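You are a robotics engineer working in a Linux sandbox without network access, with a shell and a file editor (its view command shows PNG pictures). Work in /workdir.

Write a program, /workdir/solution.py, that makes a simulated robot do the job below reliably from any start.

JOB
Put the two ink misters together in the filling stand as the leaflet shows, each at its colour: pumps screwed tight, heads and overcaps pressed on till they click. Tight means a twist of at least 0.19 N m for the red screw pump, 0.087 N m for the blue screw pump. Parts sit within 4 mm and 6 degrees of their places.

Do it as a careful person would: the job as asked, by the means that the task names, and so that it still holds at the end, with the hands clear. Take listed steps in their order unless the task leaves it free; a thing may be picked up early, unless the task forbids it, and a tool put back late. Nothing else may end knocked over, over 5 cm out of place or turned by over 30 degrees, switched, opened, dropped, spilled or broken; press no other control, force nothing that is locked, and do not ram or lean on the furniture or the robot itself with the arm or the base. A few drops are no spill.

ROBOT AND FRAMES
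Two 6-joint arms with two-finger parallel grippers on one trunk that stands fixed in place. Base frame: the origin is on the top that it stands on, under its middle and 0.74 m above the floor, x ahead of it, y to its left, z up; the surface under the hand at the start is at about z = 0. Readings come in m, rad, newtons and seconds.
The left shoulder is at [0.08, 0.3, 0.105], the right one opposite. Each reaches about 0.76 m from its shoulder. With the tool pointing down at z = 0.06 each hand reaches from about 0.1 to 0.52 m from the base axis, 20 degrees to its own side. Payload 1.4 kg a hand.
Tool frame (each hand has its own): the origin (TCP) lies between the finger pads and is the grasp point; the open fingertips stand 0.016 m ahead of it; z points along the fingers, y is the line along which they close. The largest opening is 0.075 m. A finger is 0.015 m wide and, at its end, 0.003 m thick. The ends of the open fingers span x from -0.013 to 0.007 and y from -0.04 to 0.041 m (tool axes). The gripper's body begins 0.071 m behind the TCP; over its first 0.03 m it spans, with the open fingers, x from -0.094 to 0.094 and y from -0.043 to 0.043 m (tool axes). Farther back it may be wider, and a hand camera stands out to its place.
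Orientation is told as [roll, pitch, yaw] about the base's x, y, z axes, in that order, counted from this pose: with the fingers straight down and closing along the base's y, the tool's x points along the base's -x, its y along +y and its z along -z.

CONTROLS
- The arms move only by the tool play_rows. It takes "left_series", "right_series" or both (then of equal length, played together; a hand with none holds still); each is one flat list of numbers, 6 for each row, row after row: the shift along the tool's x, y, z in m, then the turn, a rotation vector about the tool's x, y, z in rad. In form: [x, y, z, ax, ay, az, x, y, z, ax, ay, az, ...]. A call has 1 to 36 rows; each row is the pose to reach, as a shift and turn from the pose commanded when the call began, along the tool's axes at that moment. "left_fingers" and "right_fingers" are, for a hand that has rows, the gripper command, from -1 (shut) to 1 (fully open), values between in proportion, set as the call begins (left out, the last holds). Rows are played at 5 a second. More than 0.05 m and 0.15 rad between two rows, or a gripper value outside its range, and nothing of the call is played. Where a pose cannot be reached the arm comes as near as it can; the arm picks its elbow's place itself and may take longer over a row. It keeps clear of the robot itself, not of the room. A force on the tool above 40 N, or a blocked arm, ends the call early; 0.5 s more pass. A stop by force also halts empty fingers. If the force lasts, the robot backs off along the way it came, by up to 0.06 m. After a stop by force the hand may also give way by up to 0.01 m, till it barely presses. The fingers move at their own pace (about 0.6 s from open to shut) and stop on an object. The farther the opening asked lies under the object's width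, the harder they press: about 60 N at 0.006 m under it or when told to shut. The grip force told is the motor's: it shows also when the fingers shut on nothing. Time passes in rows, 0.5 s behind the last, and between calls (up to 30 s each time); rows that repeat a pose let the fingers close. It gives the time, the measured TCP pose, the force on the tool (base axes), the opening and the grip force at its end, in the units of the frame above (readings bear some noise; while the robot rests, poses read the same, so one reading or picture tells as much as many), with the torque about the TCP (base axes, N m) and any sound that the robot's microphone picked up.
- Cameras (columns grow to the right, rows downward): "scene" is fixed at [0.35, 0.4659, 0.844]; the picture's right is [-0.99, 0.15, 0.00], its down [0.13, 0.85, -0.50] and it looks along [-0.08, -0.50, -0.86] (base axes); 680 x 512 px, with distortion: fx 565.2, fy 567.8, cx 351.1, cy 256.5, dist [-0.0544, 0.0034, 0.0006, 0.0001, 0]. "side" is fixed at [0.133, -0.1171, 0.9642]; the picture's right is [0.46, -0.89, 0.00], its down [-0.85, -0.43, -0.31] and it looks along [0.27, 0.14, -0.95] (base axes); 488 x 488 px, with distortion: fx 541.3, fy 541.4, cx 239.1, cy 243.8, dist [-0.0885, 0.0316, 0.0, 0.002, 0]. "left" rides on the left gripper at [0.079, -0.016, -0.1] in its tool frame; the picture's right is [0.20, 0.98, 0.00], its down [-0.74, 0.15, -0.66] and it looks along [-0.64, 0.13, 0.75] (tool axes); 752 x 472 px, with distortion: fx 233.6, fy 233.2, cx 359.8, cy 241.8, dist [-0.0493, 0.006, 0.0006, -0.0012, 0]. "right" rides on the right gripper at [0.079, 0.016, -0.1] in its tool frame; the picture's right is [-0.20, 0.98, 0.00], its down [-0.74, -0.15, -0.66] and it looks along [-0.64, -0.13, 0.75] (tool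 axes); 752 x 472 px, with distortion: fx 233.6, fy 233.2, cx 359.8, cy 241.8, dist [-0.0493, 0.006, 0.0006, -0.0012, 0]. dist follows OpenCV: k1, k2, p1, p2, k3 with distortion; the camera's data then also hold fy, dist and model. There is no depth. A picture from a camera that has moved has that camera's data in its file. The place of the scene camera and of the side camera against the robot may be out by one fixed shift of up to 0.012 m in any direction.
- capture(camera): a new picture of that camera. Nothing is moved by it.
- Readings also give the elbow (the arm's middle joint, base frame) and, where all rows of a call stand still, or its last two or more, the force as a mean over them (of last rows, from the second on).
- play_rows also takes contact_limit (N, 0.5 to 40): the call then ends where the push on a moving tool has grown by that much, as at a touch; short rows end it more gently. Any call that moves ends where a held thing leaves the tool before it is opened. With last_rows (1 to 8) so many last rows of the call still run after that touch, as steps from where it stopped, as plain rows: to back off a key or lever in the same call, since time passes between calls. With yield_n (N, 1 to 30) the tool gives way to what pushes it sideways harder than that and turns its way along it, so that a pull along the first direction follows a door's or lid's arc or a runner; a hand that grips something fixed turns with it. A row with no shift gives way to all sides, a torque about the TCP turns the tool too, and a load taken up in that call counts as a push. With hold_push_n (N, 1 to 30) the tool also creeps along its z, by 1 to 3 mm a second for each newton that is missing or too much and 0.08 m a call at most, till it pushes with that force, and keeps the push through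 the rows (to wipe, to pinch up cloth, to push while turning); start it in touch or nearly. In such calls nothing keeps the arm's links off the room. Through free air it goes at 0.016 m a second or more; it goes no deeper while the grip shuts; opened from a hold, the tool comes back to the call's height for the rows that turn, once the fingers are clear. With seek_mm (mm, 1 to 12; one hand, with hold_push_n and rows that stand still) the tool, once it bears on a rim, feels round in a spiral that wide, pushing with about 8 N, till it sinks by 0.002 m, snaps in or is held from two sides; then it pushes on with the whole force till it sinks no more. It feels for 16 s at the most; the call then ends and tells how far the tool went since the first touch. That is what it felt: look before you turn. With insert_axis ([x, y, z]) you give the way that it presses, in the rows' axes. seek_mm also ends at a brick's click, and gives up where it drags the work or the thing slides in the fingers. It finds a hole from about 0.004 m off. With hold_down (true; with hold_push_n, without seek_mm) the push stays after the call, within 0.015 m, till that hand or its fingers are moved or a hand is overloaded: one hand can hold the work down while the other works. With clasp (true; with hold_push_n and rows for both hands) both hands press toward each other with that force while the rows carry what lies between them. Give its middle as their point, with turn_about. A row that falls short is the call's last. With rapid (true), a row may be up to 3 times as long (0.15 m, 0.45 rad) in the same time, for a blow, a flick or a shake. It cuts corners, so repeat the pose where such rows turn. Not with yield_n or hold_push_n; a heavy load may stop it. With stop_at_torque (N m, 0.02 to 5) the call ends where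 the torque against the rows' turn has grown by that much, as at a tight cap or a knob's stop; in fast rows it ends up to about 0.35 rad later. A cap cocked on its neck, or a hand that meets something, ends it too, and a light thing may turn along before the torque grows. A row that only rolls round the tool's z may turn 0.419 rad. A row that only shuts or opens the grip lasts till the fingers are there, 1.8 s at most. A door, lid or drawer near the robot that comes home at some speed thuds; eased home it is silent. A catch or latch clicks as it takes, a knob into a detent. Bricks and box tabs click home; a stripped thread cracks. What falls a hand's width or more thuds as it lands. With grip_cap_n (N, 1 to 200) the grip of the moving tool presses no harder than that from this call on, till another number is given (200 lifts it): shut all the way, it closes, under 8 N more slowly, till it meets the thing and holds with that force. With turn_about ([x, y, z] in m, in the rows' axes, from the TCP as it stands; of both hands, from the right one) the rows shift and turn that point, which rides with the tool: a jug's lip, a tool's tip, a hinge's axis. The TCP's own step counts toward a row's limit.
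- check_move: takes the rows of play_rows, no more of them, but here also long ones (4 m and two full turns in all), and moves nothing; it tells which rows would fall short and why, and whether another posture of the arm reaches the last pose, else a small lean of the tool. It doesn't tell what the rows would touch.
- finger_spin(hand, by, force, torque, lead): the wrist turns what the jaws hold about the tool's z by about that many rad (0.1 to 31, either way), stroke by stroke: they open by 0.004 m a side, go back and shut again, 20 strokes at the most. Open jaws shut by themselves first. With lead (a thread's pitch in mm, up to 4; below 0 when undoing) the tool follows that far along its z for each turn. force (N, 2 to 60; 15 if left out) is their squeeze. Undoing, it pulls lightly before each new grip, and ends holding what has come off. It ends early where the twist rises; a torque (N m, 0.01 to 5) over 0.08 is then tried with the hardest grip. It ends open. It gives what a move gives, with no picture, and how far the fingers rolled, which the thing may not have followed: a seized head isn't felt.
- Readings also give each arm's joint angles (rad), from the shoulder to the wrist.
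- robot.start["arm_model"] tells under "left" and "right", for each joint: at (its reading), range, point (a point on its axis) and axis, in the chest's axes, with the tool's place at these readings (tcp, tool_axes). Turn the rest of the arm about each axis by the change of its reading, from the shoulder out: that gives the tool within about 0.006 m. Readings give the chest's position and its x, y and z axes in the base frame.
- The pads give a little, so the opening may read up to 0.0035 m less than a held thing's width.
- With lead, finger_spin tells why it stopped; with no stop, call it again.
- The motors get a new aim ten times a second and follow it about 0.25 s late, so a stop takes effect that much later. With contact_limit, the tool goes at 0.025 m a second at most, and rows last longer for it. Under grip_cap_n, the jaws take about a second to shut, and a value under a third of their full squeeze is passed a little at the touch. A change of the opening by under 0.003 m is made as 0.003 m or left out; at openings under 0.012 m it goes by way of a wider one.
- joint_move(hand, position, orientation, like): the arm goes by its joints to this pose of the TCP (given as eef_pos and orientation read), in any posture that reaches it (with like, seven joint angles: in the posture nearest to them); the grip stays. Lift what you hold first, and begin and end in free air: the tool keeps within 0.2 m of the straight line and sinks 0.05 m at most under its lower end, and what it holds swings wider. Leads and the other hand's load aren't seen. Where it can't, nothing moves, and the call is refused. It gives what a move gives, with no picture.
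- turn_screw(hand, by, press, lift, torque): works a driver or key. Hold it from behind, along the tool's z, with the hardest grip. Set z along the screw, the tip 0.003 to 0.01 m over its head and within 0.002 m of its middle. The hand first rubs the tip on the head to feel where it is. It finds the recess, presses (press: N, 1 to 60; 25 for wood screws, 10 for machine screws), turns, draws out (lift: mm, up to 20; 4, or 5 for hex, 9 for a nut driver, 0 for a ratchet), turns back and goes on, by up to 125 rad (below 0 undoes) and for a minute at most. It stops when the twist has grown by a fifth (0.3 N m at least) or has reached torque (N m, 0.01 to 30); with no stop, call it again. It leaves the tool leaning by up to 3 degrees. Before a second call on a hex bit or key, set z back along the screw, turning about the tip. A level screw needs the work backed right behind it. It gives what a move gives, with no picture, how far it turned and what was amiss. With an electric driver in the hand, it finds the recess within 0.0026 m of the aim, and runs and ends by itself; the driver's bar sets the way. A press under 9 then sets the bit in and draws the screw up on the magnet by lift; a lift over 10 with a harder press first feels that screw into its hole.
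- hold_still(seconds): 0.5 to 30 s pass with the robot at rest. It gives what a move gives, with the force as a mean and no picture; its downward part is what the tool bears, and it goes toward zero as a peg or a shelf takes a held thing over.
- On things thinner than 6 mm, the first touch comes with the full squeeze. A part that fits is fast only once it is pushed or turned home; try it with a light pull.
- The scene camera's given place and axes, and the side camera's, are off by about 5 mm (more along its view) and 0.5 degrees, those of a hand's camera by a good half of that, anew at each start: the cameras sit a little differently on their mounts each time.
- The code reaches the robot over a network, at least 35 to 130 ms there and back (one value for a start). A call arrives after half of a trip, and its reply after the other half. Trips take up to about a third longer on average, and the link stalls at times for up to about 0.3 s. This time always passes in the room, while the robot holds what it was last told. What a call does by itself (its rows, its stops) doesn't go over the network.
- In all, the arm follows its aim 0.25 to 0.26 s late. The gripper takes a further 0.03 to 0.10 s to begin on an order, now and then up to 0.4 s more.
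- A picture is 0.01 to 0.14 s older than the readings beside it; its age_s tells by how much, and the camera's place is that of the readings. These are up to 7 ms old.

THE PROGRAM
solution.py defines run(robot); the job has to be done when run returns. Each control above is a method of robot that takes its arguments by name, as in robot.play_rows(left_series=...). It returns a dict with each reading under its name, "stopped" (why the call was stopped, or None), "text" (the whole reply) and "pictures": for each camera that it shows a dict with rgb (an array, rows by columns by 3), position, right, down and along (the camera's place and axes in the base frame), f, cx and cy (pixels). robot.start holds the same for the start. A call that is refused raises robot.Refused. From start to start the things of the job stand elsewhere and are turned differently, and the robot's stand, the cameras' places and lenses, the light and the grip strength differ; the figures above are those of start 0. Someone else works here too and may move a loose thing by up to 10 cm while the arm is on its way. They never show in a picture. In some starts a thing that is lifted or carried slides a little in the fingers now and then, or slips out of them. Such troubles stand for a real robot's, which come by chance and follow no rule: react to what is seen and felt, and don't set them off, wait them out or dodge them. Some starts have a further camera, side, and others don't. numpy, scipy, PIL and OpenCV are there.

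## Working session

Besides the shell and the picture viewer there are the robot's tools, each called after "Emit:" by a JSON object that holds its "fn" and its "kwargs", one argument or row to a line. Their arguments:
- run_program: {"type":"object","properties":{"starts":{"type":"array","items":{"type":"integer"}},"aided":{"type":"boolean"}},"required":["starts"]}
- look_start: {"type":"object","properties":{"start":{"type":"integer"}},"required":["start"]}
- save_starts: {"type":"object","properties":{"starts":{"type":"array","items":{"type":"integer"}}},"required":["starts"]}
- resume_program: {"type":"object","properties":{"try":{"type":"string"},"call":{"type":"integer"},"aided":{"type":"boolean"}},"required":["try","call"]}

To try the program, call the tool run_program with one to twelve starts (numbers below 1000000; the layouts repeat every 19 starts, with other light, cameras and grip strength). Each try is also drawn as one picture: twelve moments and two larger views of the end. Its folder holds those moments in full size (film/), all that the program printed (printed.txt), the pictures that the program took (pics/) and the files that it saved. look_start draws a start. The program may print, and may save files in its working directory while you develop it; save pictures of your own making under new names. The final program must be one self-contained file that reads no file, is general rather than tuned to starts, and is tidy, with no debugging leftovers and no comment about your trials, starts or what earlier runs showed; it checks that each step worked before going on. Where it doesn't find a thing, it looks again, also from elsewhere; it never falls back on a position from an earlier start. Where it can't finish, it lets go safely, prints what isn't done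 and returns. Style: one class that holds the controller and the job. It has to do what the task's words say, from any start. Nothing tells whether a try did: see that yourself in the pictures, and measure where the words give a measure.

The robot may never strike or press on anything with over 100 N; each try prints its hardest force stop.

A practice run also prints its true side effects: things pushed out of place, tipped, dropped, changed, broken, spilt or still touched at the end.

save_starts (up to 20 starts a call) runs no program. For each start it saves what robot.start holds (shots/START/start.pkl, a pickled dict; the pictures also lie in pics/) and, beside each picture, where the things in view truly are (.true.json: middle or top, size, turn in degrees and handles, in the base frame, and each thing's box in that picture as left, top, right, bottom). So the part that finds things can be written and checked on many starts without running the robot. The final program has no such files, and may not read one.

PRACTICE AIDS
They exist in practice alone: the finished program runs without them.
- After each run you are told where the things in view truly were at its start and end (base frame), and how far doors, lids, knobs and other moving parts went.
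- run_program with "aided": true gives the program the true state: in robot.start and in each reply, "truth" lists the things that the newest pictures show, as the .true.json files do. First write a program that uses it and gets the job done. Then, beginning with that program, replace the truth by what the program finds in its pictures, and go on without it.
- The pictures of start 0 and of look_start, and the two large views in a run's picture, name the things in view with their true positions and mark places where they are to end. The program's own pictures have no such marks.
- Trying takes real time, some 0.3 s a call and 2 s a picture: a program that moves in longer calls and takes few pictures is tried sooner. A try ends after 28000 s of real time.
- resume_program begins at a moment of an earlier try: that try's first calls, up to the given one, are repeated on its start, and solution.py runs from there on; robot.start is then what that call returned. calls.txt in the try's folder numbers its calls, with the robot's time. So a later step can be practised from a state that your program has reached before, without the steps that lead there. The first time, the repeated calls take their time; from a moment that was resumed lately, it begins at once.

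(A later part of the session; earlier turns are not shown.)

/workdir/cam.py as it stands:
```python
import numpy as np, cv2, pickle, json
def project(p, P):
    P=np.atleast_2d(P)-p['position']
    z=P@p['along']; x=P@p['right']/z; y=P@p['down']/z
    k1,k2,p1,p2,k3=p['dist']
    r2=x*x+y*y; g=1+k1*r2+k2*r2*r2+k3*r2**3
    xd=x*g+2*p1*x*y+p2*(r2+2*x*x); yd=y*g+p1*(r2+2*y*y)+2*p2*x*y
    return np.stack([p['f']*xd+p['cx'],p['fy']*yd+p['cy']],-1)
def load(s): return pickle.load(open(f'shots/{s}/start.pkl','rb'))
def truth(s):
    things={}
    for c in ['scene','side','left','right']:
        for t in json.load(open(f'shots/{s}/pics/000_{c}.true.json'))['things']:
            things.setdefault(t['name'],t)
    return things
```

```bash
cd /workdir && sed -n 1,380p src/50_control.py
```

```text
class Misters:
    """The controller of the two arms and the job that it does. A step that goes wrong raises RuntimeError."""

    def __init__(self, robot):
        self.robot = robot
        self.now = dict(robot.start)
        self.arms = {hand: make_arm(robot.start, hand) for hand in HANDS}
        for hand, arm in self.arms.items():
            arm.command, arm.adrift, arm.parked, arm.low = self.joints(hand), True, False, 0.0
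            arm.play, arm.droop, arm.lag = np.zeros(6), np.zeros(6), FRICTION.copy()
            side = 1 if hand == "left" else -1
            arm.survey = [solve_joints(arm, [x, side * y, z], hand_pose(side * heading, lean, side * way), model=chain)[0]
                          for x, y, z, heading, lean, way in SURVEY]
        self.room = [make_thing("table", None, np.zeros(3))]
        self.things, self.views, self.pictures = {}, [], 0
        self.held, self.clicked = None, False

    # ------------------------------------------------------------ readings

    def call(self, name, **arguments):
        try:
            reply = getattr(self.robot, name)(**arguments)
        except self.robot.Refused as refusal:
            raise RuntimeError(f"{name} was refused: {refusal}") from None
        self.now.update(reply)
        self.clicked |= any(sound in str(reply.get("heard")) for sound in ("snap", "click"))
        return reply

    def read_pose(self, hand):
        roll, pitch, yaw = self.now[hand + "_orientation"]
        return np.array(self.now[hand + "_eef_pos"]), about(2, yaw) @ about(1, pitch) @ about(0, roll) @ DOWN

    def joints(self, hand):
        coarse = np.array(self.now[hand + "_joint angles"])[JOINTS]
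        return (coarse + solve_joints(self.arms[hand], *self.read_pose(hand), coarse, chain, 2)[0]) / 2

    def pose(self, hand):
        return true_chain(self.arms[hand], self.joints(hand), self.arms[hand].play)[:2]

    # ------------------------------------------------------------ motion

    def play(self, hand, postures, **options):
        """Plays joint commands as rows, with further rows between those that lie too far apart."""
        arm = self.arms[hand]
        postures = np.clip(np.vstack([arm.command, postures]), arm.limits[:, 0] + 0.004, arm.limits[:, 1] - 0.004)
        p, r = chain(arm, postures)[:2]
        sizes = np.maximum(np.linalg.norm(np.diff(p, axis=0), axis=1) / 0.046,
                           np.linalg.norm(turn_of(r[1:] @ inverse(r[:-1])), axis=1) / 0.143)
        rows = np.vstack([np.linspace(a, b, int(size) + 2)[1:] for a, b, size in zip(postures, postures[1:], sizes)])
        arm.parked = False
        for first in range(0, len(rows), 36):
            (p0, r0), (p, r) = chain(arm, arm.command)[:2], chain(arm, rows[first:first + 36])[:2]
            series = np.c_[(p - p0) @ r0, turn_of(r0.T @ r)].ravel().tolist()
            stopped = self.call("play_rows", **{hand + "_series": series}, **options)["stopped"]
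            arm.command = self.joints(hand) if stopped else rows[first:first + 36][-1]
            arm.play = np.tanh((arm.command - arm.droop - self.joints(hand)) / 0.004)
            if stopped:
                arm.adrift = True
                raise RuntimeError(f"the {hand} arm was stopped: {stopped}")

    def grip(self, hand, opening, force=200):
        fingers = {hand + "_fingers": float(np.clip(opening / 0.0375 - 1, -1, 1))}
        self.play(hand, [self.arms[hand].command] * (4 if opening else 7), grip_cap_n=force, **fingers)

    def anchor(self, hand):
        """Rows count from the pose commanded last; a joint move in free air makes that pose known."""
        arm = self.arms[hand]
        command = solve_joints(arm, *self.read_pose(hand), self.joints(hand), chain)[0]
        self.call("joint_move", hand=hand, position=list(self.now[hand + "_eef_pos"]),
                  orientation=list(self.now[hand + "_orientation"]))
        arm.command, arm.adrift, arm.droop = command, False, np.zeros(6)

    def glide(self, hand, p, r, free=True):
        """A slow straight move that leads every joint by its friction, and in free air learns that friction."""
        arm, start = self.arms[hand], self.joints(hand)
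        p0, r0 = true_chain(arm, start)[:2]
        twist = turn_of(r @ r0.T)
        parts = np.linspace(0, 1, 3 + int(np.linalg.norm(p - p0) / 0.007 + np.linalg.norm(twist) / 0.06))[:, None]
        way, room = solve_joints(arm, p0 + (p - p0) * parts, turn(twist * parts) @ r0, start + 0 * parts)
        way = np.vstack([start, way[1:][np.cumprod(room[1:] > -0.05) > 0]])
        if len(way) > 1:
            signs = np.tanh(np.diff(way, axis=0) * len(way) / 0.003)
            rows = way[1:] + arm.lag * signs + arm.droop
            self.play(hand, np.vstack([rows, rows[-1]]))
            steady = free * (np.abs(way[-1] - start) > 0.012) * (np.abs(signs.mean(0)) > 0.9)
            arm.lag += 0.5 * steady * (np.clip((rows[-1] - arm.droop - self.joints(hand)) * signs[-1], 0.003, 0.03) - arm.lag)

    def shift(self, hand, rise, free=True):
        p, r = self.pose(hand)
        self.glide(hand, p + rise * UP, r, free)

    def place(self, hand, goal, tolerance=0.001):
        """Brings the joints to a posture closely: shakes off their friction and makes up for the arm's droop."""
        arm = self.arms[hand]
        p, r = true_chain(arm, goal)[:2]
        if np.linalg.norm(p - self.pose(hand)[0]) > 0.005:
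            self.glide(hand, p, r)
        for _ in range(3):
            centre = goal + arm.droop
            self.play(hand, np.vstack([centre, centre + SHAKE, centre]))
            arm.play = np.zeros(6)
            arm.droop = np.clip(arm.droop + 0.7 * (goal - self.joints(hand)), -0.025, 0.025)
            if np.linalg.norm(p - self.pose(hand)[0]) < tolerance:
                break

    def swing(self, hand, point, depth):
        """Lowers a point of the tool by the shoulder alone, so that the other joints stay exactly where they are."""
        arm, q = self.arms[hand], self.joints(hand)
        p, r, points, axes = true_chain(arm, q)
        angle = -depth / jacobian(p + r @ point, points, axes)[2, 1]
        goal = arm.command.copy()
        goal[1] = q[1] + arm.droop[1] + np.sign(angle) * arm.lag[1] + angle
        self.play(hand, np.linspace(arm.command, goal, 3 + int(abs(goal[1] - arm.command[1]) / 0.006))[1:])

    def bearing(self, hand, q, force):
        """The commands with which the fingertips push down with a force in these postures."""
        arm = self.arms[hand]
        p, r, points, axes = true_chain(arm, q)
        torques = -force * jacobian(p + apply(r, FINGERTIP), points, axes)[..., 2, :]
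        return q + arm.droop + torques / STIFFNESS + FRICTION * [0, 1, 1, 0, 0, 0] * bool(force)

    def push(self, hand, q, force):
        command = self.bearing(hand, q, force)
        self.play(hand, np.vstack([spaced(self.arms[hand], [self.arms[hand].command, command], 0.008), command]))

    def withdraw(self, hand):
        """Goes straight up from where the hand has been working low."""
        arm = self.arms[hand]
        height, arm.low = arm.low - self.pose(hand)[0][2], 0.0
        if height > 0.003:
            self.shift(hand, height, free=False)

    def travel(self, hand, goal):
        """Takes a hand to a posture over a free way, the other one parked."""
        for other, arm in self.arms.items():
            if other != hand and not arm.parked:
                self.park(other)
        self.fly(hand, goal)

    def fly(self, hand, goal):
        arm = self.arms[hand]
        self.withdraw(hand)
        if arm.adrift:
            self.anchor(hand)
        stations = route(arm, self.joints(hand), goal, self.now[hand + "_opening"], self.obstacles(hand), self.load(hand))
        if stations is None:
            raise RuntimeError(f"the {hand} arm has no free way")
        stations = [arm.command, *(stations[1:] + arm.droop)]
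        self.play(hand, np.vstack([np.vstack([spaced(arm, [a, b], 0.03), b]) for a, b in zip(stations, stations[1:])
                                   if a is stations[0] or np.abs(a - b).max() > 1e-3]))

    def park(self, hand):
        self.fly(hand, self.arms[hand].survey[-1])
        self.arms[hand].parked = True

    # ------------------------------------------------------------ the scene

    def resting(self, *but):
        """The room and the things whose places are known."""
        but += (self.held.thing,) if self.held else ()
        return self.room + [thing for thing in self.things.values()
                            if thing.t is not None and not any(thing is other for other in but)]

    def obstacles(self, hand, *but):
        other = self.arms[HANDS[hand == "left"]]
        return self.resting(*but) + gripper_things(*true_chain(other, other.survey[-1])[:2], 0.075)

    def load(self, hand):
        if not self.held or self.held.hand != hand:
            return np.zeros((0, 3))
        return surface(self.held.thing.pieces, 0.012) @ self.held.r.T + self.held.t

    def base_of(self, part):
        return self.things[("stand", None) if part.kind == "bottle" else ("bottle", part.colour)]

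    def on_axis(self, part, z):
        """The point at a height on the axis of the part's place."""
        base = self.base_of(part)
        foot = base.t + base.r @ HOLES[part.colour] if part.kind == "bottle" else base.t
        return foot + base.r[:, 2] * (z - foot[2])

    def home(self, part):
        """The part where it is to be let go of."""
        return moved(part, self.on_axis(part, PARTS[part.kind].seat + THREAD * (part.kind == "pump")), np.eye(3))

    def at_home(self, part):
        return (np.linalg.norm(part.t - self.on_axis(part, part.t[2])) < 0.003 and part.r[2, 2] > 0.99
                and PARTS[part.kind].seat - 0.003 < part.t[2] < self.home(part).t[2] + 0.0035)

    # ------------------------------------------------------------ seeing

    def look(self, hand, free=True):
        """A picture from a hand, its camera placed by the arm's calibration and by the board's grid."""
        arm = self.arms[hand]
        free = free and not (self.held and self.held.thing.kind == "bottle")
        view = make_view(self.call("capture", camera=hand)["pictures"][hand])
        p, r = self.read_pose(hand)
        shot = Record(q=self.joints(hand), play=arm.play, mount_t=(view.t - p) @ r, mount_r=r.T @ view.r)
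        view.t, view.r, j = camera_pose(arm, shot)
        information = gauge(view, j @ arm.spread @ j.T + POSE_NOISE * (4 if free else 16))
        if information is not None and free:
            shot.t, shot.r, shot.information = view.t, view.r, information
            arm.shots.append(shot)
            calibrate(arm)
        self.pictures += 1
        view.hand, view.shot, view.number, view.opening = hand, shot, self.pictures, self.now[hand + "_opening"]
        view.slack = 2.0 if information is None else 0.5
        mount(view, arm)
        self.views = self.views[-39:] + [view]
        self.review(view)
        return view

    def around(self, thing, view):
        """What else may hide the thing in a view."""
        holds_other = self.held and self.held.thing is not thing and self.held.hand == view.hand
        return self.resting(thing) + ([carried(self.held, *view.tool)] if holds_other else [])

    def review(self, view):
        """Notes the things that a view shows not to be where they were."""
        for thing in self.resting():
            if thing.kind in RESTS and thing.missed is None and not thing.seated:
                fit = fit_thing(thing, [view], self.around(thing, view), resting_doubt(thing, 0.003), (6, 3))
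                if fit.expected > 30 and fit.support < 0.25:
                    thing.missed = view.number

    def follow(self, thing, view):
        """Updates a resting thing's place from one view."""
        for shift, reaches in ((0.001, (5, 3, 2)), (0.006, (14, 8, 5, 3, 2))):
            fit = fit_thing(thing, [view], self.around(thing, view), resting_doubt(thing, shift), reaches)
            if fit.support > 0.6:
                thing.t, thing.r, thing.missed = fit.t, fit.r, None
                return
        thing.missed = thing.missed or view.number
        raise RuntimeError(f"the {name_of(thing)} isn't seen where it was")

    def look_at(self, point, way=None):
        """A view of a point from a direction, or else from one that the latest views haven't had."""
        r = hand_pose(np.arange(24) * np.pi / 12, np.array([[0.0], [0.3], [0.6]])) + np.zeros((4, 1, 1, 1, 1))
        p = point - r[..., 0] * 0.025 - r[..., 2] * np.array([0.05, 0.09, 0.13, 0.16])[:, None, None, None]
        p, r = p[p[..., 2] > 0.125], r[p[..., 2] > 0.125]
        sights = p + r @ [0.079, 0, -0.1] - point
        far, sights = np.linalg.norm(sights, axis=1), unit(sights)
        if way is None:
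            earlier = unit([view.t - point for view in self.views[-4:]])
            merit = np.minimum(np.arccos(np.clip(sights @ earlier.T, -1, 1)).min(1), 0.7)
        else:
            merit = 2 * sights @ way
        merit += (cast(self.resting(), point + 0.003 * UP, sights).depths > far) - 2 * far
        options = []
        for hand in [self.held.hand] if self.held else HANDS:
            q, worth = rate(self.arms[hand], p, r, self.now[hand + "_opening"], 0, self.obstacles(hand), self.load(hand))
            scores = np.where(worth > 0.7, worth + merit - 0.15 * self.arms[hand].parked, -9)
            options.append((scores.max(), hand, q[scores.argmax()]))
        score, hand, q = max(options, key=lambda option: option[0])
        if score < -8:
            raise RuntimeError("no camera can be brought to look")
        self.travel(hand, q)
        return self.look(hand)

    def sweep(self):
        """Views of the whole board."""
        for hand in [self.held.hand] if self.held else HANDS:
            for q in self.arms[hand].survey:
                self.travel(hand, q)
                self.look(hand)

    def link_arms(self):
        """Each arm counts the grid's cells from its own readings; the stand as both see it makes the counts agree."""
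        board = make_thing("board", None, find_board(self.views))
        stands = [search(make_thing("stand"), [view for view in self.views if view.hand == hand], self.room + [board])
                  for hand in HANDS]
        if not all(stand and stand.support > 0.6 for stand in stands):
            raise RuntimeError("the stand isn't found")
        arm, shift = self.arms["right"], np.round((stands[0].t - stands[1].t) / GRID) * GRID
        arm.errors[:3] += shift
        for record in arm.shots + [view for view in self.views if view.hand == "right"]:
            record.t = record.t + shift
        for view in self.views:
            mount(view, self.arms[view.hand])
        self.room += [make_thing("board", None, find_board(self.views))]
        self.room += [make_thing("base", None, (arm.points[0] + arm.errors[:3]) * [1, 1, 0]) for arm in self.arms.values()]

    def candidate(self, thing):
        """The best place for a missed thing in the views since then: loose, or on its mister."""
        views = [view for view in self.views if view.number >= thing.missed]
        known = [other for other in self.resting(thing) if other.missed is None]
        fits = [] if thing.seated else [search(thing, views, known)]
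        if thing.kind != "stand" and (thing.seated or thing is self.current):
            home = self.home(thing)
            for rise in [0] if thing.seated else [-0.005, 0, 0.005, 0.012, 0.022]:
                doubt = resting_doubt(home) if thing.seated else np.diag([0.003] * 3 + [0.1, 0.1, 0.01]) ** 2
                fits.append(fit_thing(moved(home, home.t + rise * UP, home.r), views[-6:], known, doubt, (9, 6, 4, 3, 2)))
        return max((fit for fit in fits if fit), key=lambda fit: fit.support, default=None)

    def find(self, thing):
        """Finds a missed thing again: in the latest views, then from other sides, then all over the board."""
        for attempt in range(9):
            fit = self.candidate(thing)
            if fit and fit.support > 0.64 and fit.sightings > 1:
                break
            if fit and fit.support > 0.5:
                self.look_at(middle_of(fit))
            elif attempt % 4 == 3 or thing.t is None:
                self.sweep()
            else:
                self.look_at(middle_of(thing))
        else:
            raise RuntimeError(f"the {name_of(thing)} isn't found")
        rack = self.things.get(("rack", None))
        if rack and thing.kind == "pump" and max(abs(thing.t[2] - RACK_Z), abs(fit.t[2] - RACK_Z)) < 0.002:
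            rack.t = rack.t + (fit.t - thing.t) * [1, 1, 0] * (np.linalg.norm(fit.t - thing.t) > 0.01)
        thing.facing = thing.kind not in ("head", "cap") or thing.facing and np.linalg.norm(fit.t - thing.t) < 0.004
        thing.t, thing.r, thing.since, thing.missed = fit.t, fit.r, thing.missed, None
        for other in self.things.values():
            if other.seated and thing.kind == "stand":
                other.t = self.home(other).t

    def refresh(self):
        for thing in list(self.things.values()):
            if thing.missed is not None and not (self.held and self.held.thing is thing):
                self.find(thing)

    def tell_ends(self, part):
        """Makes the open end of a cap or head its foot, looking at its ends if the views so far don't tell."""
        length = PARTS[part.kind].length
        for attempt in range(4):
            evidence = hollowness(part, [view for view in self.views if view.number >= part.since], self.resting(part))
            if abs(evidence) > 1.5 or attempt == 3:
                break
            axis = part.r[:, 2] * (np.sign(part.r[2, 2]) if abs(part.r[2, 2]) > 0.7 else (-1) ** attempt)
            self.follow(part, self.look_at(middle_of(part) + axis * (length / 2 + 0.002), unit(axis + 0.5 * UP)))
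        if evidence < 0:
            part.t, part.r = part.t + part.r[:, 2] * length, part.r @ DOWN
        part.facing = True

    # ------------------------------------------------------------ picking and putting

    def rests(self, part):
        """Ways to put the part down on open spots of the board."""
        board = self.room[1]
        spots = board.t + [(x, y, 0.03) for x in np.arange(-0.11, 0.11, 0.02) for y in np.arange(-0.34, 0.35, 0.02)]
        openness = clearance(self.resting(part)[len(self.room):], spots, 0.07)
        for side in (1, -1):
            spot = spots[(openness - 0.15 * np.linalg.norm(spots[:, :2] - [0.3, 0.16 * side], axis=1)).argmax()]
            for tilt, height, turns in RESTS[part.kind][part.kind == "pump":]:
                for r in about(2, np.arange(12 if tilt else 1) * np.pi / 6) @ about(1, tilt):
                    yield moved(part, np.r_[spot[:2], MAT_Z + height], r)

    def detours(self, part):
        """For each rest: the part there, each arm's worth of its grips there, and the worth of going on from there."""
        styles = grip_styles(part.kind)
        homes = self.grips(self.home(part), part, styles)
        for rest in self.rests(part):
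            there = self.grips(rest, part, styles)
            yield rest, there, max((np.minimum(there[hand].worth, homes[hand].worth) - styles.awkward).max() for hand in HANDS)

    def grips(self, posed, part, styles, hands=HANDS):
        return {hand: rate_grips(self.arms[hand], posed, styles, self.obstacles(hand, part)) for hand in hands}

    def choose_grip(self, part):
        """The hand, tool pose and opening for a grip that also suits the part's place, or else a rest on the way."""
        styles = grip_styles(part.kind)
        picks, homes = self.grips(part, part, styles), self.grips(self.home(part), part, styles)
        options = [(np.minimum(picks[hand].worth, homes[hand].worth), 0, hand) for hand in HANDS]
        if max(worth.max() for worth, _, _ in options) < 0.5:
            options += [(np.minimum(picks[hand].worth, there[hand].worth).clip(0, max(onward, 0.05)), 0.2, hand)
                        for _, there, onward in self.detours(part) for hand in HANDS]
        scores = np.array([np.where(worth > 0, worth - styles.awkward - cost, -9) for worth, cost, _ in options])
        option, k = np.unravel_index(scores.argmax(), scores.shape)
        if scores[option, k] < -8:
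            raise RuntimeError(f"there is no room to grip the {name_of(part)}")
        hand = options[option][2]
        return hand, picks[hand].p[k], picks[hand].r[k], picks[hand].opening[k], styles.width[k]

    def in_arm_frame(self, view, p, r=np.eye(3)):
        """A pose seen in the view just taken, as the arm's joints would place it."""
        (p0, r0), (p1, r1) = view.tool, self.pose(view.hand)
        return p1 + r1 @ r0.T @ (p - p0), r1 @ r0.T @ r

    def posture(self, hand, p, r):
```

```bash
cd /workdir && sed -n 381,740p src/50_control.py
```

```text
        q, room = solve_joints(self.arms[hand], p, r)
        if room < 0:
            raise RuntimeError(f"the {hand} arm doesn't reach")
        return q

    def pick(self, part):
        size = PARTS[part.kind]
        hand, p, r, opening, width = self.choose_grip(part)
        arm, planned = self.arms[hand], moved(part, part.t, part.r)
        self.grip(hand, opening)
        self.travel(hand, self.posture(hand, p + size.lift * UP, r))
        top = max((piece.points @ part.r[2]).max() for piece in part.pieces) + part.t[2]
        for step in range(6):
            view = self.look(hand)
            self.follow(part, view)
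            if np.linalg.norm(part.t - planned.t) > 0.004 or any(thing.missed for thing in self.resting()):
                raise RuntimeError("things have moved")
            change = part.r @ planned.r.T
            goal = self.in_arm_frame(view, part.t + change @ (p - planned.t), change @ r)
            arm.low = p[2] + size.lift
            if step == 0:
                self.place(hand, self.posture(hand, goal[0] + min(top + 0.024 - p[2], size.lift) * UP, goal[1]))
            elif (np.abs((goal[0] - self.pose(hand)[0]) @ r) < np.array([0.0015, 0.0012, 0.001]) * (1 + step / 4)).all():
                break
            else:
                self.glide(hand, *goal)
        else:
            raise RuntimeError(f"the fingers don't come to the {name_of(part)}")
        t, r = (part.t - view.tool[0]) @ view.tool[1], view.tool[1].T @ part.r
        self.grip(hand, 0, size.force)
        self.held = Record(hand=hand, thing=part, width=width, opening=opening, t=t, r=r)
        centre_in_fingers(self.held)
        self.check_grip()
        self.withdraw(hand)
        self.check_hold(self.look(hand))

    def check_grip(self):
        if not -0.0045 < self.now[self.held.hand + "_opening"] - self.held.width < 0.0025:
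            raise RuntimeError(f"the {name_of(self.held.thing)} isn't in the grip")

    def check_hold(self, view):
        """Measures how the part sits in the fingers: it may have slid down or turned between the pads."""
        self.check_grip()
        held, (p, r) = self.held, view.tool
        part, axes = carried(held, p, r), np.kron(np.eye(2), r)
        fits = []
        for slide, loose in ((0, 1), (0.005, 3), (0.012, 3), (0.02, 3)):
            doubt = axes @ np.diag(np.array([0.0004, 0.0002, 0.0004, 0.004, 0.025, 0.004]) * [loose, 1, loose, 1, loose, 1]) ** 2 @ axes.T
            doubt[2, 2] += 0.003 ** 2
            fits.append(fit_thing(moved(part, part.t - slide * UP, part.r), [view], self.around(held.thing, view),
                                  pivoted(doubt, p + r[:, 2] * PARTS[part.kind].depth - part.t), (9, 6, 4, 3, 2)))
            if fits[-1].support > 0.72:
                break
        fit = max(fits, key=lambda fit: fit.support)
        if fit.support > 0.45:
            held.t, held.r = (fit.t - p) @ r, r.T @ fit.r

    def release(self):
        """Opens the fingers and notes where the part was let go of."""
        held, self.held = self.held, None
        part = carried(held, *self.pose(held.hand))
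        held.thing.t, held.thing.r = part.t, part.r
        self.grip(held.hand, held.opening)
        self.withdraw(held.hand)

    def stance_for(self, posed):
        """The best tool pose that brings the held part to a pose."""
        held = self.held
        style = Record(p=-(held.t @ held.r)[None], r=held.r.T[None], width=np.array([held.width]))
        found = self.grips(posed, held.thing, style, [held.hand])[held.hand]
        return Record(worth=found.worth[0], p=found.p[0], r=found.r[0], opening=found.opening[0])

    def carry(self, stance):
        hand, lift = self.held.hand, PARTS[self.held.thing.kind].lift
        self.travel(hand, self.posture(hand, stance.p + lift * UP, stance.r))
        self.arms[hand].low, self.held.opening = stance.p[2] + lift, stance.opening

    def set_aside(self):
        """Puts the held part down on the board, so that it can be gripped in a better way."""
        hand, part = self.held.hand, self.held.thing
        options = [(self.stance_for(rest), rest, onward) for rest, _, onward in self.detours(part)]
        stance, rest, _ = max(options, key=lambda option: min(option[0].worth, max(option[2], 0.05)) + 0.1 * option[0].worth)
        if not stance.worth:
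            raise RuntimeError(f"there is no room to put the {name_of(part)} down")
        self.carry(stance)
        self.check_hold(self.look(hand))
        self.place(hand, self.posture(hand, stance.p + 0.02 * UP, stance.r))
        view = self.look(hand)
        self.check_hold(view)
        posed = carried(self.held, *view.tool)
        self.shift(hand, MAT_Z - min((piece.points @ posed.r[2]).min() + posed.t[2] for piece in part.pieces), free=False)
        self.release()
        part.t, part.r = np.r_[part.t[:2], rest.t[2]], righting(part.r @ rest.r[2]) @ part.r
        self.follow(part, self.look(hand))

    def aim(self, hand, part, z, gap, height=0.0, offset=(0, 0, 0)):
        """Brings the fingertips, or a height on the held part, to gap above a point of the part's place, such that a
        swing of the shoulder lands on it. Returns that point of the tool and how far above it is."""
        arm = self.arms[hand]
        for attempt in range(6):
            view = self.look(hand)
            if self.held:
                self.check_hold(view)
            self.follow(self.base_of(part), view)
            p, r = self.pose(hand)
            target = self.in_arm_frame(view, self.on_axis(part, z))[0] + offset
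            point = self.held.t + self.held.r[:, 2] * height if self.held else FINGERTIP
            upright = righting(r @ self.held.r[:, 2]) @ r if self.held else r
            goal = self.posture(hand, target - upright @ point, upright)
            way = jacobian(target, *true_chain(arm, goal)[2:])[:3, 1]
            rise = (p + r @ point - target)[2]
            miss = np.linalg.norm(p + r @ point - target - way * rise / way[2])
            if attempt and miss < 0.0003 + 0.0002 * attempt and abs(rise - gap) < 0.003:
                return point, rise
            self.place(hand, goal + np.eye(6)[1] * gap / way[2], 0.0007)
        raise RuntimeError(f"the {name_of(part)} doesn't come over its place")

    def enter(self, height, rim, depth):
        """Leads a height on the held part past the rim that it has to clear, trying a little aside if it sits up."""
        hand, part = self.held.hand, self.held.thing
        r = self.pose(hand)[1]
        across = unit(r[:, 1] * [1, 1, 0])
        for offset in 0.0013 * np.array([0 * UP, np.cross(UP, across), np.cross(across, UP), across, -across]):
            point, rise = self.aim(hand, part, rim, 0.006, height, offset)
            self.swing(hand, point, rise + depth)
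            view = self.look(hand, free=False)
            self.check_hold(view)
            posed = carried(self.held, *view.tool)
            if self.clicked or posed.t[2] + posed.r[2, 2] * height < rim - 0.0017:
                return
            self.swing(hand, point, -0.008)
        raise RuntimeError(f"the {name_of(part)} doesn't go in")

    def put(self):
        """Carries the held part to its place and lets go of it there."""
        hand, part = self.held.hand, self.held.thing
        stance = self.stance_for(self.home(part))
        if not stance.worth:
            return self.set_aside()
        self.carry(stance)
        for height, rim, depth in ENTRIES[part.kind]:
            self.enter(height, rim, depth)
        if part.kind == "bottle":
            self.shift(hand, PARTS["bottle"].seat - 0.001 - carried(self.held, *self.pose(hand)).t[2], free=False)
        if part.kind == "head" and stance.r[2, 2] < -0.8:
            self.press(hand, (8, 14, 20))
        self.release()
        self.inspect(hand, part)

    # ------------------------------------------------------------ fastening

    def inspect(self, hand, part):
        """Measures a part that has been put on its place."""
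        view, base = self.look(hand), self.base_of(part)
        self.follow(base, view)
        posed = moved(part, self.on_axis(part, part.t[2]), np.eye(3))
        doubt = np.diag([0.0003, 0.0003, 0.004, 0.01, 0.01, 0.01]) ** 2
        if part.kind == "bottle":
            posed, doubt = self.home(part), resting_doubt(posed, 0.002)
        fit = fit_thing(posed, [view], self.around(part, view), doubt, (9, 6, 4, 3, 2))
        if fit.support < 0.6:
            part.missed = view.number
            raise RuntimeError(f"the {name_of(part)} isn't seen on its place")
        part.t, part.r, part.missed = fit.t, fit.r, None

    def press(self, hand, forces):
        """Pushes down harder and harder till something clicks."""
        q = self.joints(hand)
        for force in forces:
            if not self.clicked:
                self.push(hand, q, force)
        self.push(hand, q, 0)

    def stances(self, part, z, leans, opening, *but):
        """For each hand: postures with the fingertips on the part's axis, by lean and heading, and their worth."""
        r = hand_pose(np.arange(48) * -np.pi / 24, np.array(leans)[:, None])
        p = self.on_axis(part, z) - r @ FINGERTIP
        return {hand: rate(arm, p, r, opening, 0.03, self.obstacles(hand, *but)) for hand, arm in self.arms.items()}

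    def press_home(self, part):
        """Presses a head or cap down with the shut fingertips."""
        top, leans = part.t[2] + PARTS[part.kind].length, np.array([0.1, 0.2, 0.35, 0.5])
        stances = self.stances(part, top, leans, 0, part, self.base_of(part))
        scores = {hand: (worth > 0) * (worth - 0.4 * leans[:, None] + 1) for hand, (_, worth) in stances.items()}
        hand = max(HANDS, key=lambda hand: scores[hand].max() - 0.05 * self.arms[hand].parked)
        if not scores[hand].any():
            raise RuntimeError(f"there is no room to press the {name_of(part)}")
        p, r = true_chain(self.arms[hand], stances[hand][0].reshape(-1, 6)[scores[hand].argmax()])[:2]
        self.grip(hand, 0, 20)
        self.travel(hand, self.posture(hand, p + 0.03 * UP, r))
        self.arms[hand].low = p[2] + 0.03
        point, rise = self.aim(hand, part, top, 0.006)
        self.swing(hand, point, rise + 0.004)
        self.press(hand, (10, 16, 22, 28, 33))
        self.withdraw(hand)
        self.grip(hand, 0.05)
        self.inspect(hand, part)

    def plan_strokes(self, pump):
        """The hand and the tool axes of the longest clockwise stroke round the pump."""
        options = []
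        for hand, (q, worth) in self.stances(pump, GRIP_Z, (0.26, 0.2, 0.35, 0.45), 0.046).items():
            for lean, first in np.argwhere(worth > 0.4):
                k = (first + np.arange(21)) % 48
                smooth = np.r_[True, np.abs(np.diff(q[lean, k], axis=0)).max(1) < 0.35]
                k = k[np.cumprod((worth[lean, k] > 0.4) & smooth) > 0]
                options.append((len(k) - 1.5 * lean + 3 * worth[lean, k].mean(), hand, q[lean, k]))
        _, hand, postures = max(options, key=lambda option: option[0], default=(0, None, []))
        if len(postures) < 5:
            raise RuntimeError(f"there is no room to turn the {name_of(pump)}")
        return hand, true_chain(self.arms[hand], postures)[1]

    def stroke(self, hand, pump, axes, force, wanted):
        """Grips the pump's step, bears down, so that the bottle can't turn along, and turns. Returns the twist that
        it met twice in a row."""
        arm = self.arms[hand]

        def postures():
            z = pump.t[2] + GRIP_Z - PARTS["pump"].seat
            tips = self.in_arm_frame(self.views[-1], self.on_axis(pump, z))[0]
            return solve_joints(arm, tips - axes @ FINGERTIP, axes)[0]

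        way = postures()
        self.place(hand, way[0])
        self.grip(hand, 0, 30 if force < 12 else 200)
        if not 0.015 < self.now[hand + "_opening"] < 0.029:
            raise RuntimeError(f"the {name_of(pump)} isn't in the grip")
        self.push(hand, way[0], force)
        twists, step = [0.0], 4 if force < 12 else 2
        for k in range(1, len(way), step):
            commands = self.bearing(hand, way[k:k + step], force)
            self.play(hand, np.vstack([spaced(arm, [arm.command, *commands], 0.012), commands[-1]]))
            twists.append(self.now[hand + "_moment"][2])
            if min(twists[-2:]) >= wanted:
                break
        self.push(hand, self.joints(hand), 0)
        self.grip(hand, 0.046)
        self.play(hand, spaced(arm, [arm.command, *(way[:k + step][::-1] + arm.droop)], 0.03))
        return np.minimum(twists[1:], twists[:-1]).max()

    def screw(self, pump):
        """Runs the pump down its thread and tightens it. The wrist's own friction shows in the twist that is read."""
        hand, axes = self.plan_strokes(pump)
        p = self.on_axis(pump, pump.t[2] + GRIP_Z - PARTS["pump"].seat + 0.03) - axes[0] @ FINGERTIP
        self.grip(hand, 0.046)
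        self.travel(hand, self.posture(hand, p, axes[0]))
        self.arms[hand].low = p[2]
        wanted, force, twist = TIGHT[pump.colour] + WRIST_FRICTION, 8, 0.0
        for _ in range(int(24 / len(axes) * 12)):
            self.inspect(hand, pump)
            down = pump.t[2] < PARTS["pump"].seat + 0.0012
            if twist >= wanted and down:
                return self.withdraw(hand)
            if down or twist > 0.11:
                force = min(max(force + 4, 90 * wanted), 33)
            twist = self.stroke(hand, pump, axes, force, wanted)
        raise RuntimeError(f"the {name_of(pump)} doesn't get tight")

    def fasten(self, part):
        """Makes a part that is on its place fast, and from then on counts it as one with its bottle."""
        if part.kind == "pump":
            self.screw(part)
        elif part.kind != "bottle" and not self.clicked:
            self.press_home(part)
            if not self.clicked:
                raise RuntimeError(f"the {name_of(part)} doesn't click")
        if not self.at_home(part):
            raise RuntimeError(f"the {name_of(part)} sits badly")
        part.seated = True
        if part.kind != "bottle":
            rise = (PARTS[part.kind].seat - PARTS["bottle"].seat) * UP
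            self.base_of(part).pieces = self.base_of(part).pieces + [
                convex((piece.points + rise) * 1000, piece.tint, piece.edged) for piece in part.pieces]
            del self.things[part.kind, part.colour]

    # ------------------------------------------------------------ the job

    def survey(self):
        for hand, arm in self.arms.items():
            p, r = self.read_pose(hand)
            way = solve_joints(arm, p + [[0, 0, 0.025], [-0.08, 0, 0.04]], r, model=chain)[0]
            self.play(hand, spaced(arm, [arm.command, *way], 0.03))
        self.sweep()
        self.link_arms()
        for key in [("stand", None)] + list(product(PARTS, HOLES)):
            thing = self.things[key] = make_thing(*key)
            thing.missed = 1
            self.find(thing)
            if key == ("pump", "blue"):
                a, b = (self.things["pump", colour].t for colour in HOLES)
                self.things["rack", None] = make_thing("rack", None, np.r_[(a + b)[:2] / 2, MAT_Z],
                                                       about(2, np.arctan2(*(b - a)[1::-1])))

    def advance(self, part):
        """Does the next step with a part."""
        self.refresh()
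        if self.held:
            self.put()
        elif self.at_home(part):
            self.fasten(part)
        elif not part.facing:
            self.tell_ends(part)
        else:
            self.clicked = False
            self.pick(part)

    def recover(self):
        """After a step went wrong: keeps a part that is still well held, else lets go, and draws the hands back."""
        if self.held:
            part, lost = self.held.thing, not -0.0045 < self.now[self.held.hand + "_opening"] - self.held.width < 0.0025
            if lost or self.clicked:
                self.release()
                part.missed, part.facing = self.pictures + 1, part.kind not in ("head", "cap")
        for hand, arm in self.arms.items():
            if arm.low and not self.held:
                self.push(hand, self.joints(hand), 0)
                self.grip(hand, max(self.now[hand + "_opening"], 0.046 * (self.now[hand + "_grip_force"] > 2)))
            self.withdraw(hand)

    def install(self, kind):
        """Puts both parts of a kind in, the other one first if one of them gives trouble."""
        pending, troubles = [self.things[kind, colour] for colour in HOLES], []
        for _ in range(40):
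            self.current = pending[0]
            try:
                if troubles and troubles[-1]:
                    troubles.append(None)
                    self.recover()
                self.advance(self.current)
            except RuntimeError as trouble:
                troubles.append(trouble)
                if len(troubles) > 24:
                    break
                if "no room" in str(trouble) and not self.held:
                    pending.reverse()
            if self.current.seated:
                pending.remove(self.current)
                self.clicked = False
            if not pending:
                return
        raise RuntimeError(next(filter(None, reversed(troubles)), f"the {name_of(pending[0])} doesn't get to its place"))

    def work(self):
        self.current = None
        self.survey()
        for kind in PARTS:
            self.install(kind)
        for hand in HANDS:
            self.park(hand)


def run(robot):
    Misters(robot).work()
```

```bash
cd /workdir && cat devbase.py solution.py t4.py show.py pv.py | head -330; cat shots/0/*.true.json | head -60; ls shots/0 shots/0/* | head -30
```

```text
import sys,pickle,time,json,os
sys.path.insert(0,'/workdir')
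import mister as M
from mister import *
np.set_printoptions(precision=2,suppress=True,linewidth=200)
KNOWN=('time_s','chest','taken')+tuple(h+'_'+k for h in HANDS for k in ('eef','ori','force','mo','op','grip','joint','elb','mean'))+('left joints allow','right joints allow')
class Dev(M.Misters):
    def __init__(s,robot):
        s.f=open('log.txt','w'); s.n=0; s.calls=[]; s.shown=[]
        super().__init__(robot)
    def say(s,*a): print(*a,file=s.f,flush=True)
    def call(s,name,**k):
        r=super().call(name,**k); s.n+=1
        s.calls.append((name,k,{a:b for a,b in r.items() if a!='pictures'}))
        extra=[l for l in r['text'].split('\n') if not l.startswith(KNOWN)]
        if extra or r['stopped']: s.say('  [%d %s]'%(s.n,name),r['stopped'],extra)
        return r
    def look(s,h,*a,**k):
        v=super().look(h,*a,**k); v.n=s.n; v.truth=s.now.get('truth'); s.shown.append(v)
        if getattr(s,'chatty',1): s.say('  look',s.n,h,v.gauged,getattr(v,'hits',None),'%.0f'%getattr(v,'surprise',-1),v.miss[:3]*1000,np.degrees(v.miss[3:]))
        return v
    def true(s,name):
        for t in s.now['truth']:
            if t['name']==name: return t
    def dump(s):
        d={k:v for k,v in vars(s).items() if k not in ('robot','f')}; d['now']=dict(d['now'],pictures=None)
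        pickle.dump(d,open('state.pkl','wb'))
    def restore(s,path):
        d=pickle.load(open(path,'rb')); d['shown']=[]; d['calls']=[]; vars(s).update(d)
def resume(robot,path,cls=Dev):
    s=cls.__new__(cls); s.robot=robot; s.f=open('log.txt','w'); s.restore('/workdir/runs/'+path+'/state.pkl'); return s

class Lab(Dev):
    W=np.zeros(3)
    def best(s,h,p,lean=0.0,heads=np.arange(-3.1,3.1,0.1),lh=None):
        q,room=solve_joints(s.arms[h],np.array(p),hand_pose(heads,lean,lh)); k=room.argmax()
        s.say('  reach',h,p,'ok heads',heads[room>0.03]); return heads[k]
    def go(s,h,p,r,settle=False,step=0.035):
        q,room=solve_joints(s.arms[h],np.array(p),r)
        if room<0: s.say('UNREACHABLE',h,p); raise RuntimeError('reach')
        st=s.line(h,np.array(p),r)
        if settle: s.settle(h,st,step=step)
        else: s.play({h:np.vstack([s.rows_through(h,st,step),q,q])})
        s.rep(h,p,r)
    def rep(s,h,p=None,r=None):
        p1,r1=s.pose(h)
        s.say('  at',s.n,h,p1*1000,*(() if p is None else ('err',(p1-p)*1000,np.degrees(turn_of(r1@r.T)))),'F',s.now[h+'_force'],'M',s.now[h+'_moment'],'op',s.now[h+'_opening'],s.now[h+'_grip_force'])
    def tell(s,*names,cam='scene'):
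        if cam:
            v=make_view(cam,s.call('capture',camera=cam)['pictures'][cam]); v.n=s.n; s.shown.append(v)
        for t in s.now['truth']:
            if any(n in t['name'] for n in names): s.say('  TRUE',{k:v for k,v in t.items() if k not in('box','size')})
    def bias(s,h,q,w):
        p,_,pts,ax=true_chain(s.arms[h],q); return apply(inverse(jacobian(p,pts,ax)),w)/np.array([80,80,80,10,10,10.])
    def sync(s,*hs):
        s.now.update(s.robot.start)
        for h in hs: s.arms[h].command=s.joints(h)
    def yaws(s,h,c='red'):
        s.chatty=0; s.look(h,False)
        s.say('  Y',[(t['name'].split()[-1],t['yaw'],t['tilt'],t['foot_top_z'][1],t['centre'][:2]) for t in s.now['truth'] if c+' s' in t['name'] and 'head' not in t['name'] or 'stand' in t['name']])
    def anchor(s,h):
        a=s.arms[h]; p,r=s.read_pose(h)
        s.call('joint_move',hand=h,position=list(s.now[h+'_eef_pos']),orientation=list(s.now[h+'_orientation']))
        a.command=solve_joints(a,p,r,s.joints(h),chain)[0]; a.droop=np.zeros(6)
    def shake(s,h,centre,mask=1):
        a=s.arms[h]; f=np.linspace(1,0.15,26)*(-1)**np.arange(26)
        s.play({h:np.vstack([s.rows_through(h,[centre]),centre+f[:,None]*np.array([.022,.05,-.054,.05,.048,.044])*mask,centre])}); a.play=a.play*(1-np.asarray(mask))
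    def place(s,h,goal,tol=0.001,via=None):
        a=s.arms[h]
        if via is not None: s.play({h:s.rows_through(h,via)})
        for k in range(3):
            s.shake(h,goal+a.droop); miss=goal-s.joints(h); a.droop=a.droop+0.7*miss
            e=true_chain(a,goal)[0]-s.pose(h)[0]; s.say('   place',e*1000)
            if np.linalg.norm(e)<tol: break
    def trim(s,h,point,target,tol=0.0003):
        """point (tool frame) is to reach target when joint 2 alone moves on"""
        a=s.arms[h]
        for k in range(5):
            q=s.joints(h); p,r,pts,ax=true_chain(a,q,a.play); x=p+r@point
            d=np.linalg.solve(jacobian(x,pts,ax)[:3][:,[1,3,4]],target-x)
            e=np.linalg.norm(d[1:])*0.19; s.say('   trim',d*1000,'%.2f'%(e*1000))
            if e<tol or k==4: break
            c=a.command.copy(); c[3:5]=q[3:5]+d[1:]+a.droop[3:5]; s.shake(h,c,np.array([0,0,0,1,1,0]))
            a.droop[3:5]+=0.5*(q[3:5]+d[1:]-s.joints(h)[3:5])
        return d[0]
    def swing(s,h,angle,rate=0.006):
        a=s.arms[h]; q=s.joints(h); c=a.command.copy(); c[1]=q[1]+a.droop[1]+np.sign(angle)*0.017+angle
        n=2+int(abs(c[1]-a.command[1])/rate); s.play({h:a.command+(c-a.command)*np.linspace(0,1,n+1)[1:,None]})
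import sys; sys.path.insert(0,'/workdir')
from devbase import *
def run(robot):
    b=Lab(robot)
    try:
        for h in HANDS: b.anchor(h)
        b.views=b.survey()
        b.tell('xxx')
    finally: b.dump()
from pv import *
import sys
class R: pass
def mock(k):
    r=R(); r.start=cam.load(k); b=Misters(r); T=cam.truth(k); b.current=None
    b.room+=[make_thing('board',None,np.array(T['mister project board']['centre'])*[1,1,0])]+[make_thing('base',None,a.points[0]*[1,1,0]) for a in b.arms.values()]
    b.things=true_things(T)
    for th in b.things.values():
        th.t[2]={'stand':MAT_Z,'rack':MAT_Z,'pump':RACK_Z}.get(th.kind,MAT_Z if th.r[2,2]>.9 else th.t[2])
    return b
def lean(r): return np.degrees(np.arctan2(-r[2,0]*-1,-r[2,2]))
def plan(b,k):
    out=[]; Q={h:a.survey[-1] for h,a in b.arms.items()}
    def fly(h,p,r,op):
        a=b.arms[h]; g=b.posture(h,p,r); st=route(a,Q[h],g,op,b.obstacles(h),b.load(h)); Q[h]=g
        if st is None: return 'NOWAY'
        return '%d'%(true_chain(a,st)[0][:,2].max()*100)+'d'*(len(st)>4)
    for kind in PARTS:
        for c in HOLES:
            part=b.things[kind,c]; t0=time.time(); txt=c[0]+kind[:3]
            for i in range(3):
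                try: h,p,r,op,w=b.choose_grip(part)
                except RuntimeError as e: txt+=' '+str(e); break
                for o in HANDS:
                    if o!=h: Q[o]=b.arms[o].survey[-1]
                L=PARTS[kind].lift*UP; txt+=' %s%+d/%d'%(h[0],-lean(r),(op-w)*500)+'^'+fly(h,p+L,r,op)
                b.held=Record(hand=h,thing=part,width=w,opening=op,t=(part.t-p)@r,r=r.T@part.r)
                st=b.stance_for(b.home(part))
                if st.worth: txt+=' >%+d %.2f^'%(-lean(st.r),st.worth)+fly(h,st.p+L,st.r,w); hm=b.home(part); part.t,part.r=hm.t,hm.r; b.held=None; break
                opts=[(b.stance_for(rest),rest,on) for rest,_,on in b.detours(part)]
                st,rest,on=max(opts,key=lambda o:min(o[0].worth,max(o[2],.05))+.1*o[0].worth)
                txt+=' RELAY(%.2f,%.2f)^'%(st.worth,on)+fly(h,st.p+L,st.r,w); part.t,part.r=rest.t,rest.r; b.held=None
            if kind=='pump': h,ax=b.plan_strokes(part); txt+=' screw %s%d l%d'%(h[0],len(ax),-lean(ax[0]))
            b.screw=lambda p:None; b.clicked=True
            part.t[2]=PARTS[kind].seat
            try: b.fasten(part)
            except RuntimeError as e: txt+=' '+str(e)
            out.append(txt+' (%.0fs)'%(time.time()-t0))
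    print(k,' | '.join(out),flush=True)
if __name__=='__main__':
    for k in map(int,sys.argv[1:]): plan(mock(k),k)
import sys,pickle,numpy as np,cv2
def sheet(ims,cols,name='view/a.png'):
    h=max(i.shape[0] for i in ims); w=max(i.shape[1] for i in ims)
    ims=[np.pad(i,((0,h-i.shape[0]),(0,w-i.shape[1]),(0,0))) for i in ims]
    while len(ims)%cols: ims.append(ims[0]*0)
    cv2.imwrite(name,np.vstack([np.hstack(ims[i:i+cols]) for i in range(0,len(ims),cols)])[:,:,::-1])
def state(run): return pickle.load(open(f'/workdir/runs/{run}/state.pkl','rb'))
def tag(im,t):
    im=im.copy(); cv2.putText(im,str(t),(5,22),0,.7,(255,255,0),2); return im
def bright(im): return (255*(im/255.)**0.7).astype(np.uint8)
from mister import project,sample,unit,UP
def plane(v,o,ex,ey,xr,yr,px=8,step=5):
    xs=np.arange(xr[0],xr[1],1/px); ys=np.arange(yr[1],yr[0],-1/px)
    P=np.asarray(o)+(xs[None,:,None]*np.asarray(ex)+ys[:,None,None]*np.asarray(ey))/1000
    uv=project(v,P).astype(np.float32); im=bright(cv2.remap(v.rgb,uv,None,cv2.INTER_CUBIC)); ov=im.copy()
    for x in range(int(np.ceil(xr[0]/step))*step,xr[1],step):
        c=int(round((x-xr[0])*px)); cv2.line(ov,(c,0),(c,len(ys)),(255,255,0) if x%(2*step)==0 else (0,255,255),1)
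    for y in range(int(np.ceil(yr[0]/step))*step,yr[1],step):
        c=int(round((yr[1]-y)*px)); cv2.line(ov,(0,c),(len(xs),c),(255,255,0) if y%(2*step)==0 else (0,255,255),1)
    im=cv2.addWeighted(im,.75,ov,.25,0)
    for x in range(int(np.ceil(xr[0]/step/2))*step*2,xr[1],step*2): cv2.putText(im,str(x),(int((x-xr[0])*px),12),0,.4,(0,0,0),1)
    for y in range(int(np.ceil(yr[0]/step/2))*step*2,yr[1],step*2): cv2.putText(im,str(y),(0,int((yr[1]-y)*px)),0,.4,(0,0,0),1)
    return im
def elev(v,o,xr,yr,px=8):
    return plane(v,o,unit(np.cross(np.asarray(o)-v.t,UP)),UP,xr,yr,px)
from show import *
from mister import *
import cam,time
np.set_printoptions(precision=2,suppress=True,linewidth=200)
RUNS={0:'006_start0',11:'006_start11',12:'006_start12',**{k:f'023_start{k}' for k in range(1,9)}}
def tool_in(arm,view):
    e=arm.errors; r=view.r@(turn(e[33:])@view.shot.mount_r).T
    return view.t-r@(view.shot.mount_t+e[30:33]),r
def prep(s,V):
    for i,v in enumerate(V):
        v.number=i; v.smooth=blur(v.rgb,0.7); v.slack=0.5 if v.gauged else 3
        v.gripper=gripper_things(*tool_in(s['arms'][v.camera],v),v.opening)
    return V
def draw(v,things,k=1,im=None):
    im=cv2.resize(bright(v.rgb),None,fx=k,fy=k,interpolation=cv2.INTER_CUBIC) if im is None else im
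    for th in things:
        for pc in th.pieces:
            c=(pc.points@th.r.T+th.t-v.t)@v.r
            if c[:,2].min()<0.01: continue
            ring=cv2.convexHull((c[:,:2]/c[:,2:]).astype(np.float32),returnPoints=False)[:,0]; c=c[np.r_[ring,ring[0]]]
            c=np.vstack([a+(b-a)*np.linspace(0,1,8)[:,None] for a,b in zip(c,c[1:])])
            if np.abs(c[:,:2]/c[:,2:]).max()>4: continue
            cv2.polylines(im,[(((to_pixels(v,c)+.5)*k-.5)*8).astype(np.int32)],False,(255,255,0) if th.kind not in('finger','hand') else (0,255,0),1,cv2.LINE_AA,3)
    return im
def true_things(T,W=(0,0,0)):
    out={}
    for n,t in T.items():
        kind={'stand':'stand','bottle':'bottle','pump':'pump','head':'head','overcap':'cap','rack':'rack'}.get(n.split()[-1])
        if not kind: continue
        c=np.array(t['centre'])+W; r=about(2,np.radians(t['yaw']))@about(1,np.radians(t['tilt']))
        mid={'stand':15,'bottle':43,'pump':-16.5,'head':6.5,'cap':15.5,'rack':37}[kind]/1000
        col=n.split()[0] if kind not in('stand','rack') else None
        out[(kind,col)]=make_thing(kind,col,c-r[:,2]*mid,r)
    return out
def crop(v,th,others,size=240,mm=None,reach=3):
    P=np.vstack([pc.points for pc in th.pieces if pc.tint])@th.r.T+th.t; uv=project(v,P); c=(uv.min(0)+uv.max(0))/2; half=np.ptp(uv,axis=0).max()/2*1.25+5
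    k=size/2/half; A=np.array([[k,0,size/2-k*c[0]],[0,k,size/2-k*c[1]]]); im=bright(cv2.warpAffine(v.rgb,A,(size,size),flags=cv2.INTER_CUBIC))
    e=outline(v,th,others)
    if e:
        px=project(v,e.points@th.r.T+th.t); d=find_edges(e,px,reach)
        for p,n,x in zip(px,e.normals,d):
            a=tuple((p*k+A[:,2]).round().astype(int).tolist()); cv2.circle(im,a,1,(255,255,0) if x==x else (255,0,255),-1)
            if x==x: cv2.circle(im,tuple(((p+n*x)*k+A[:,2]).round().astype(int).tolist()),1,(0,255,0),-1)
    return tag(im,v.number)
def found(k):
    V,K=pickle.load(open(f'/tmp/found{k}.pkl','rb'))
    for th in K+[g for v in V for g in v.gripper]: th.pieces=SHAPES[th.kind]
    return V,K
shots/0/start.pkl

shots/0:
pics
start.pkl

shots/0/pics:
000_left.json
000_left.png
000_left.true.json
000_right.json
000_right.png
000_right.true.json
000_scene.json
000_scene.png
000_scene.true.json
000_side.json
000_side.png
000_side.true.jsoncat: 'shots/0/*.true.json': No such file or directory
```

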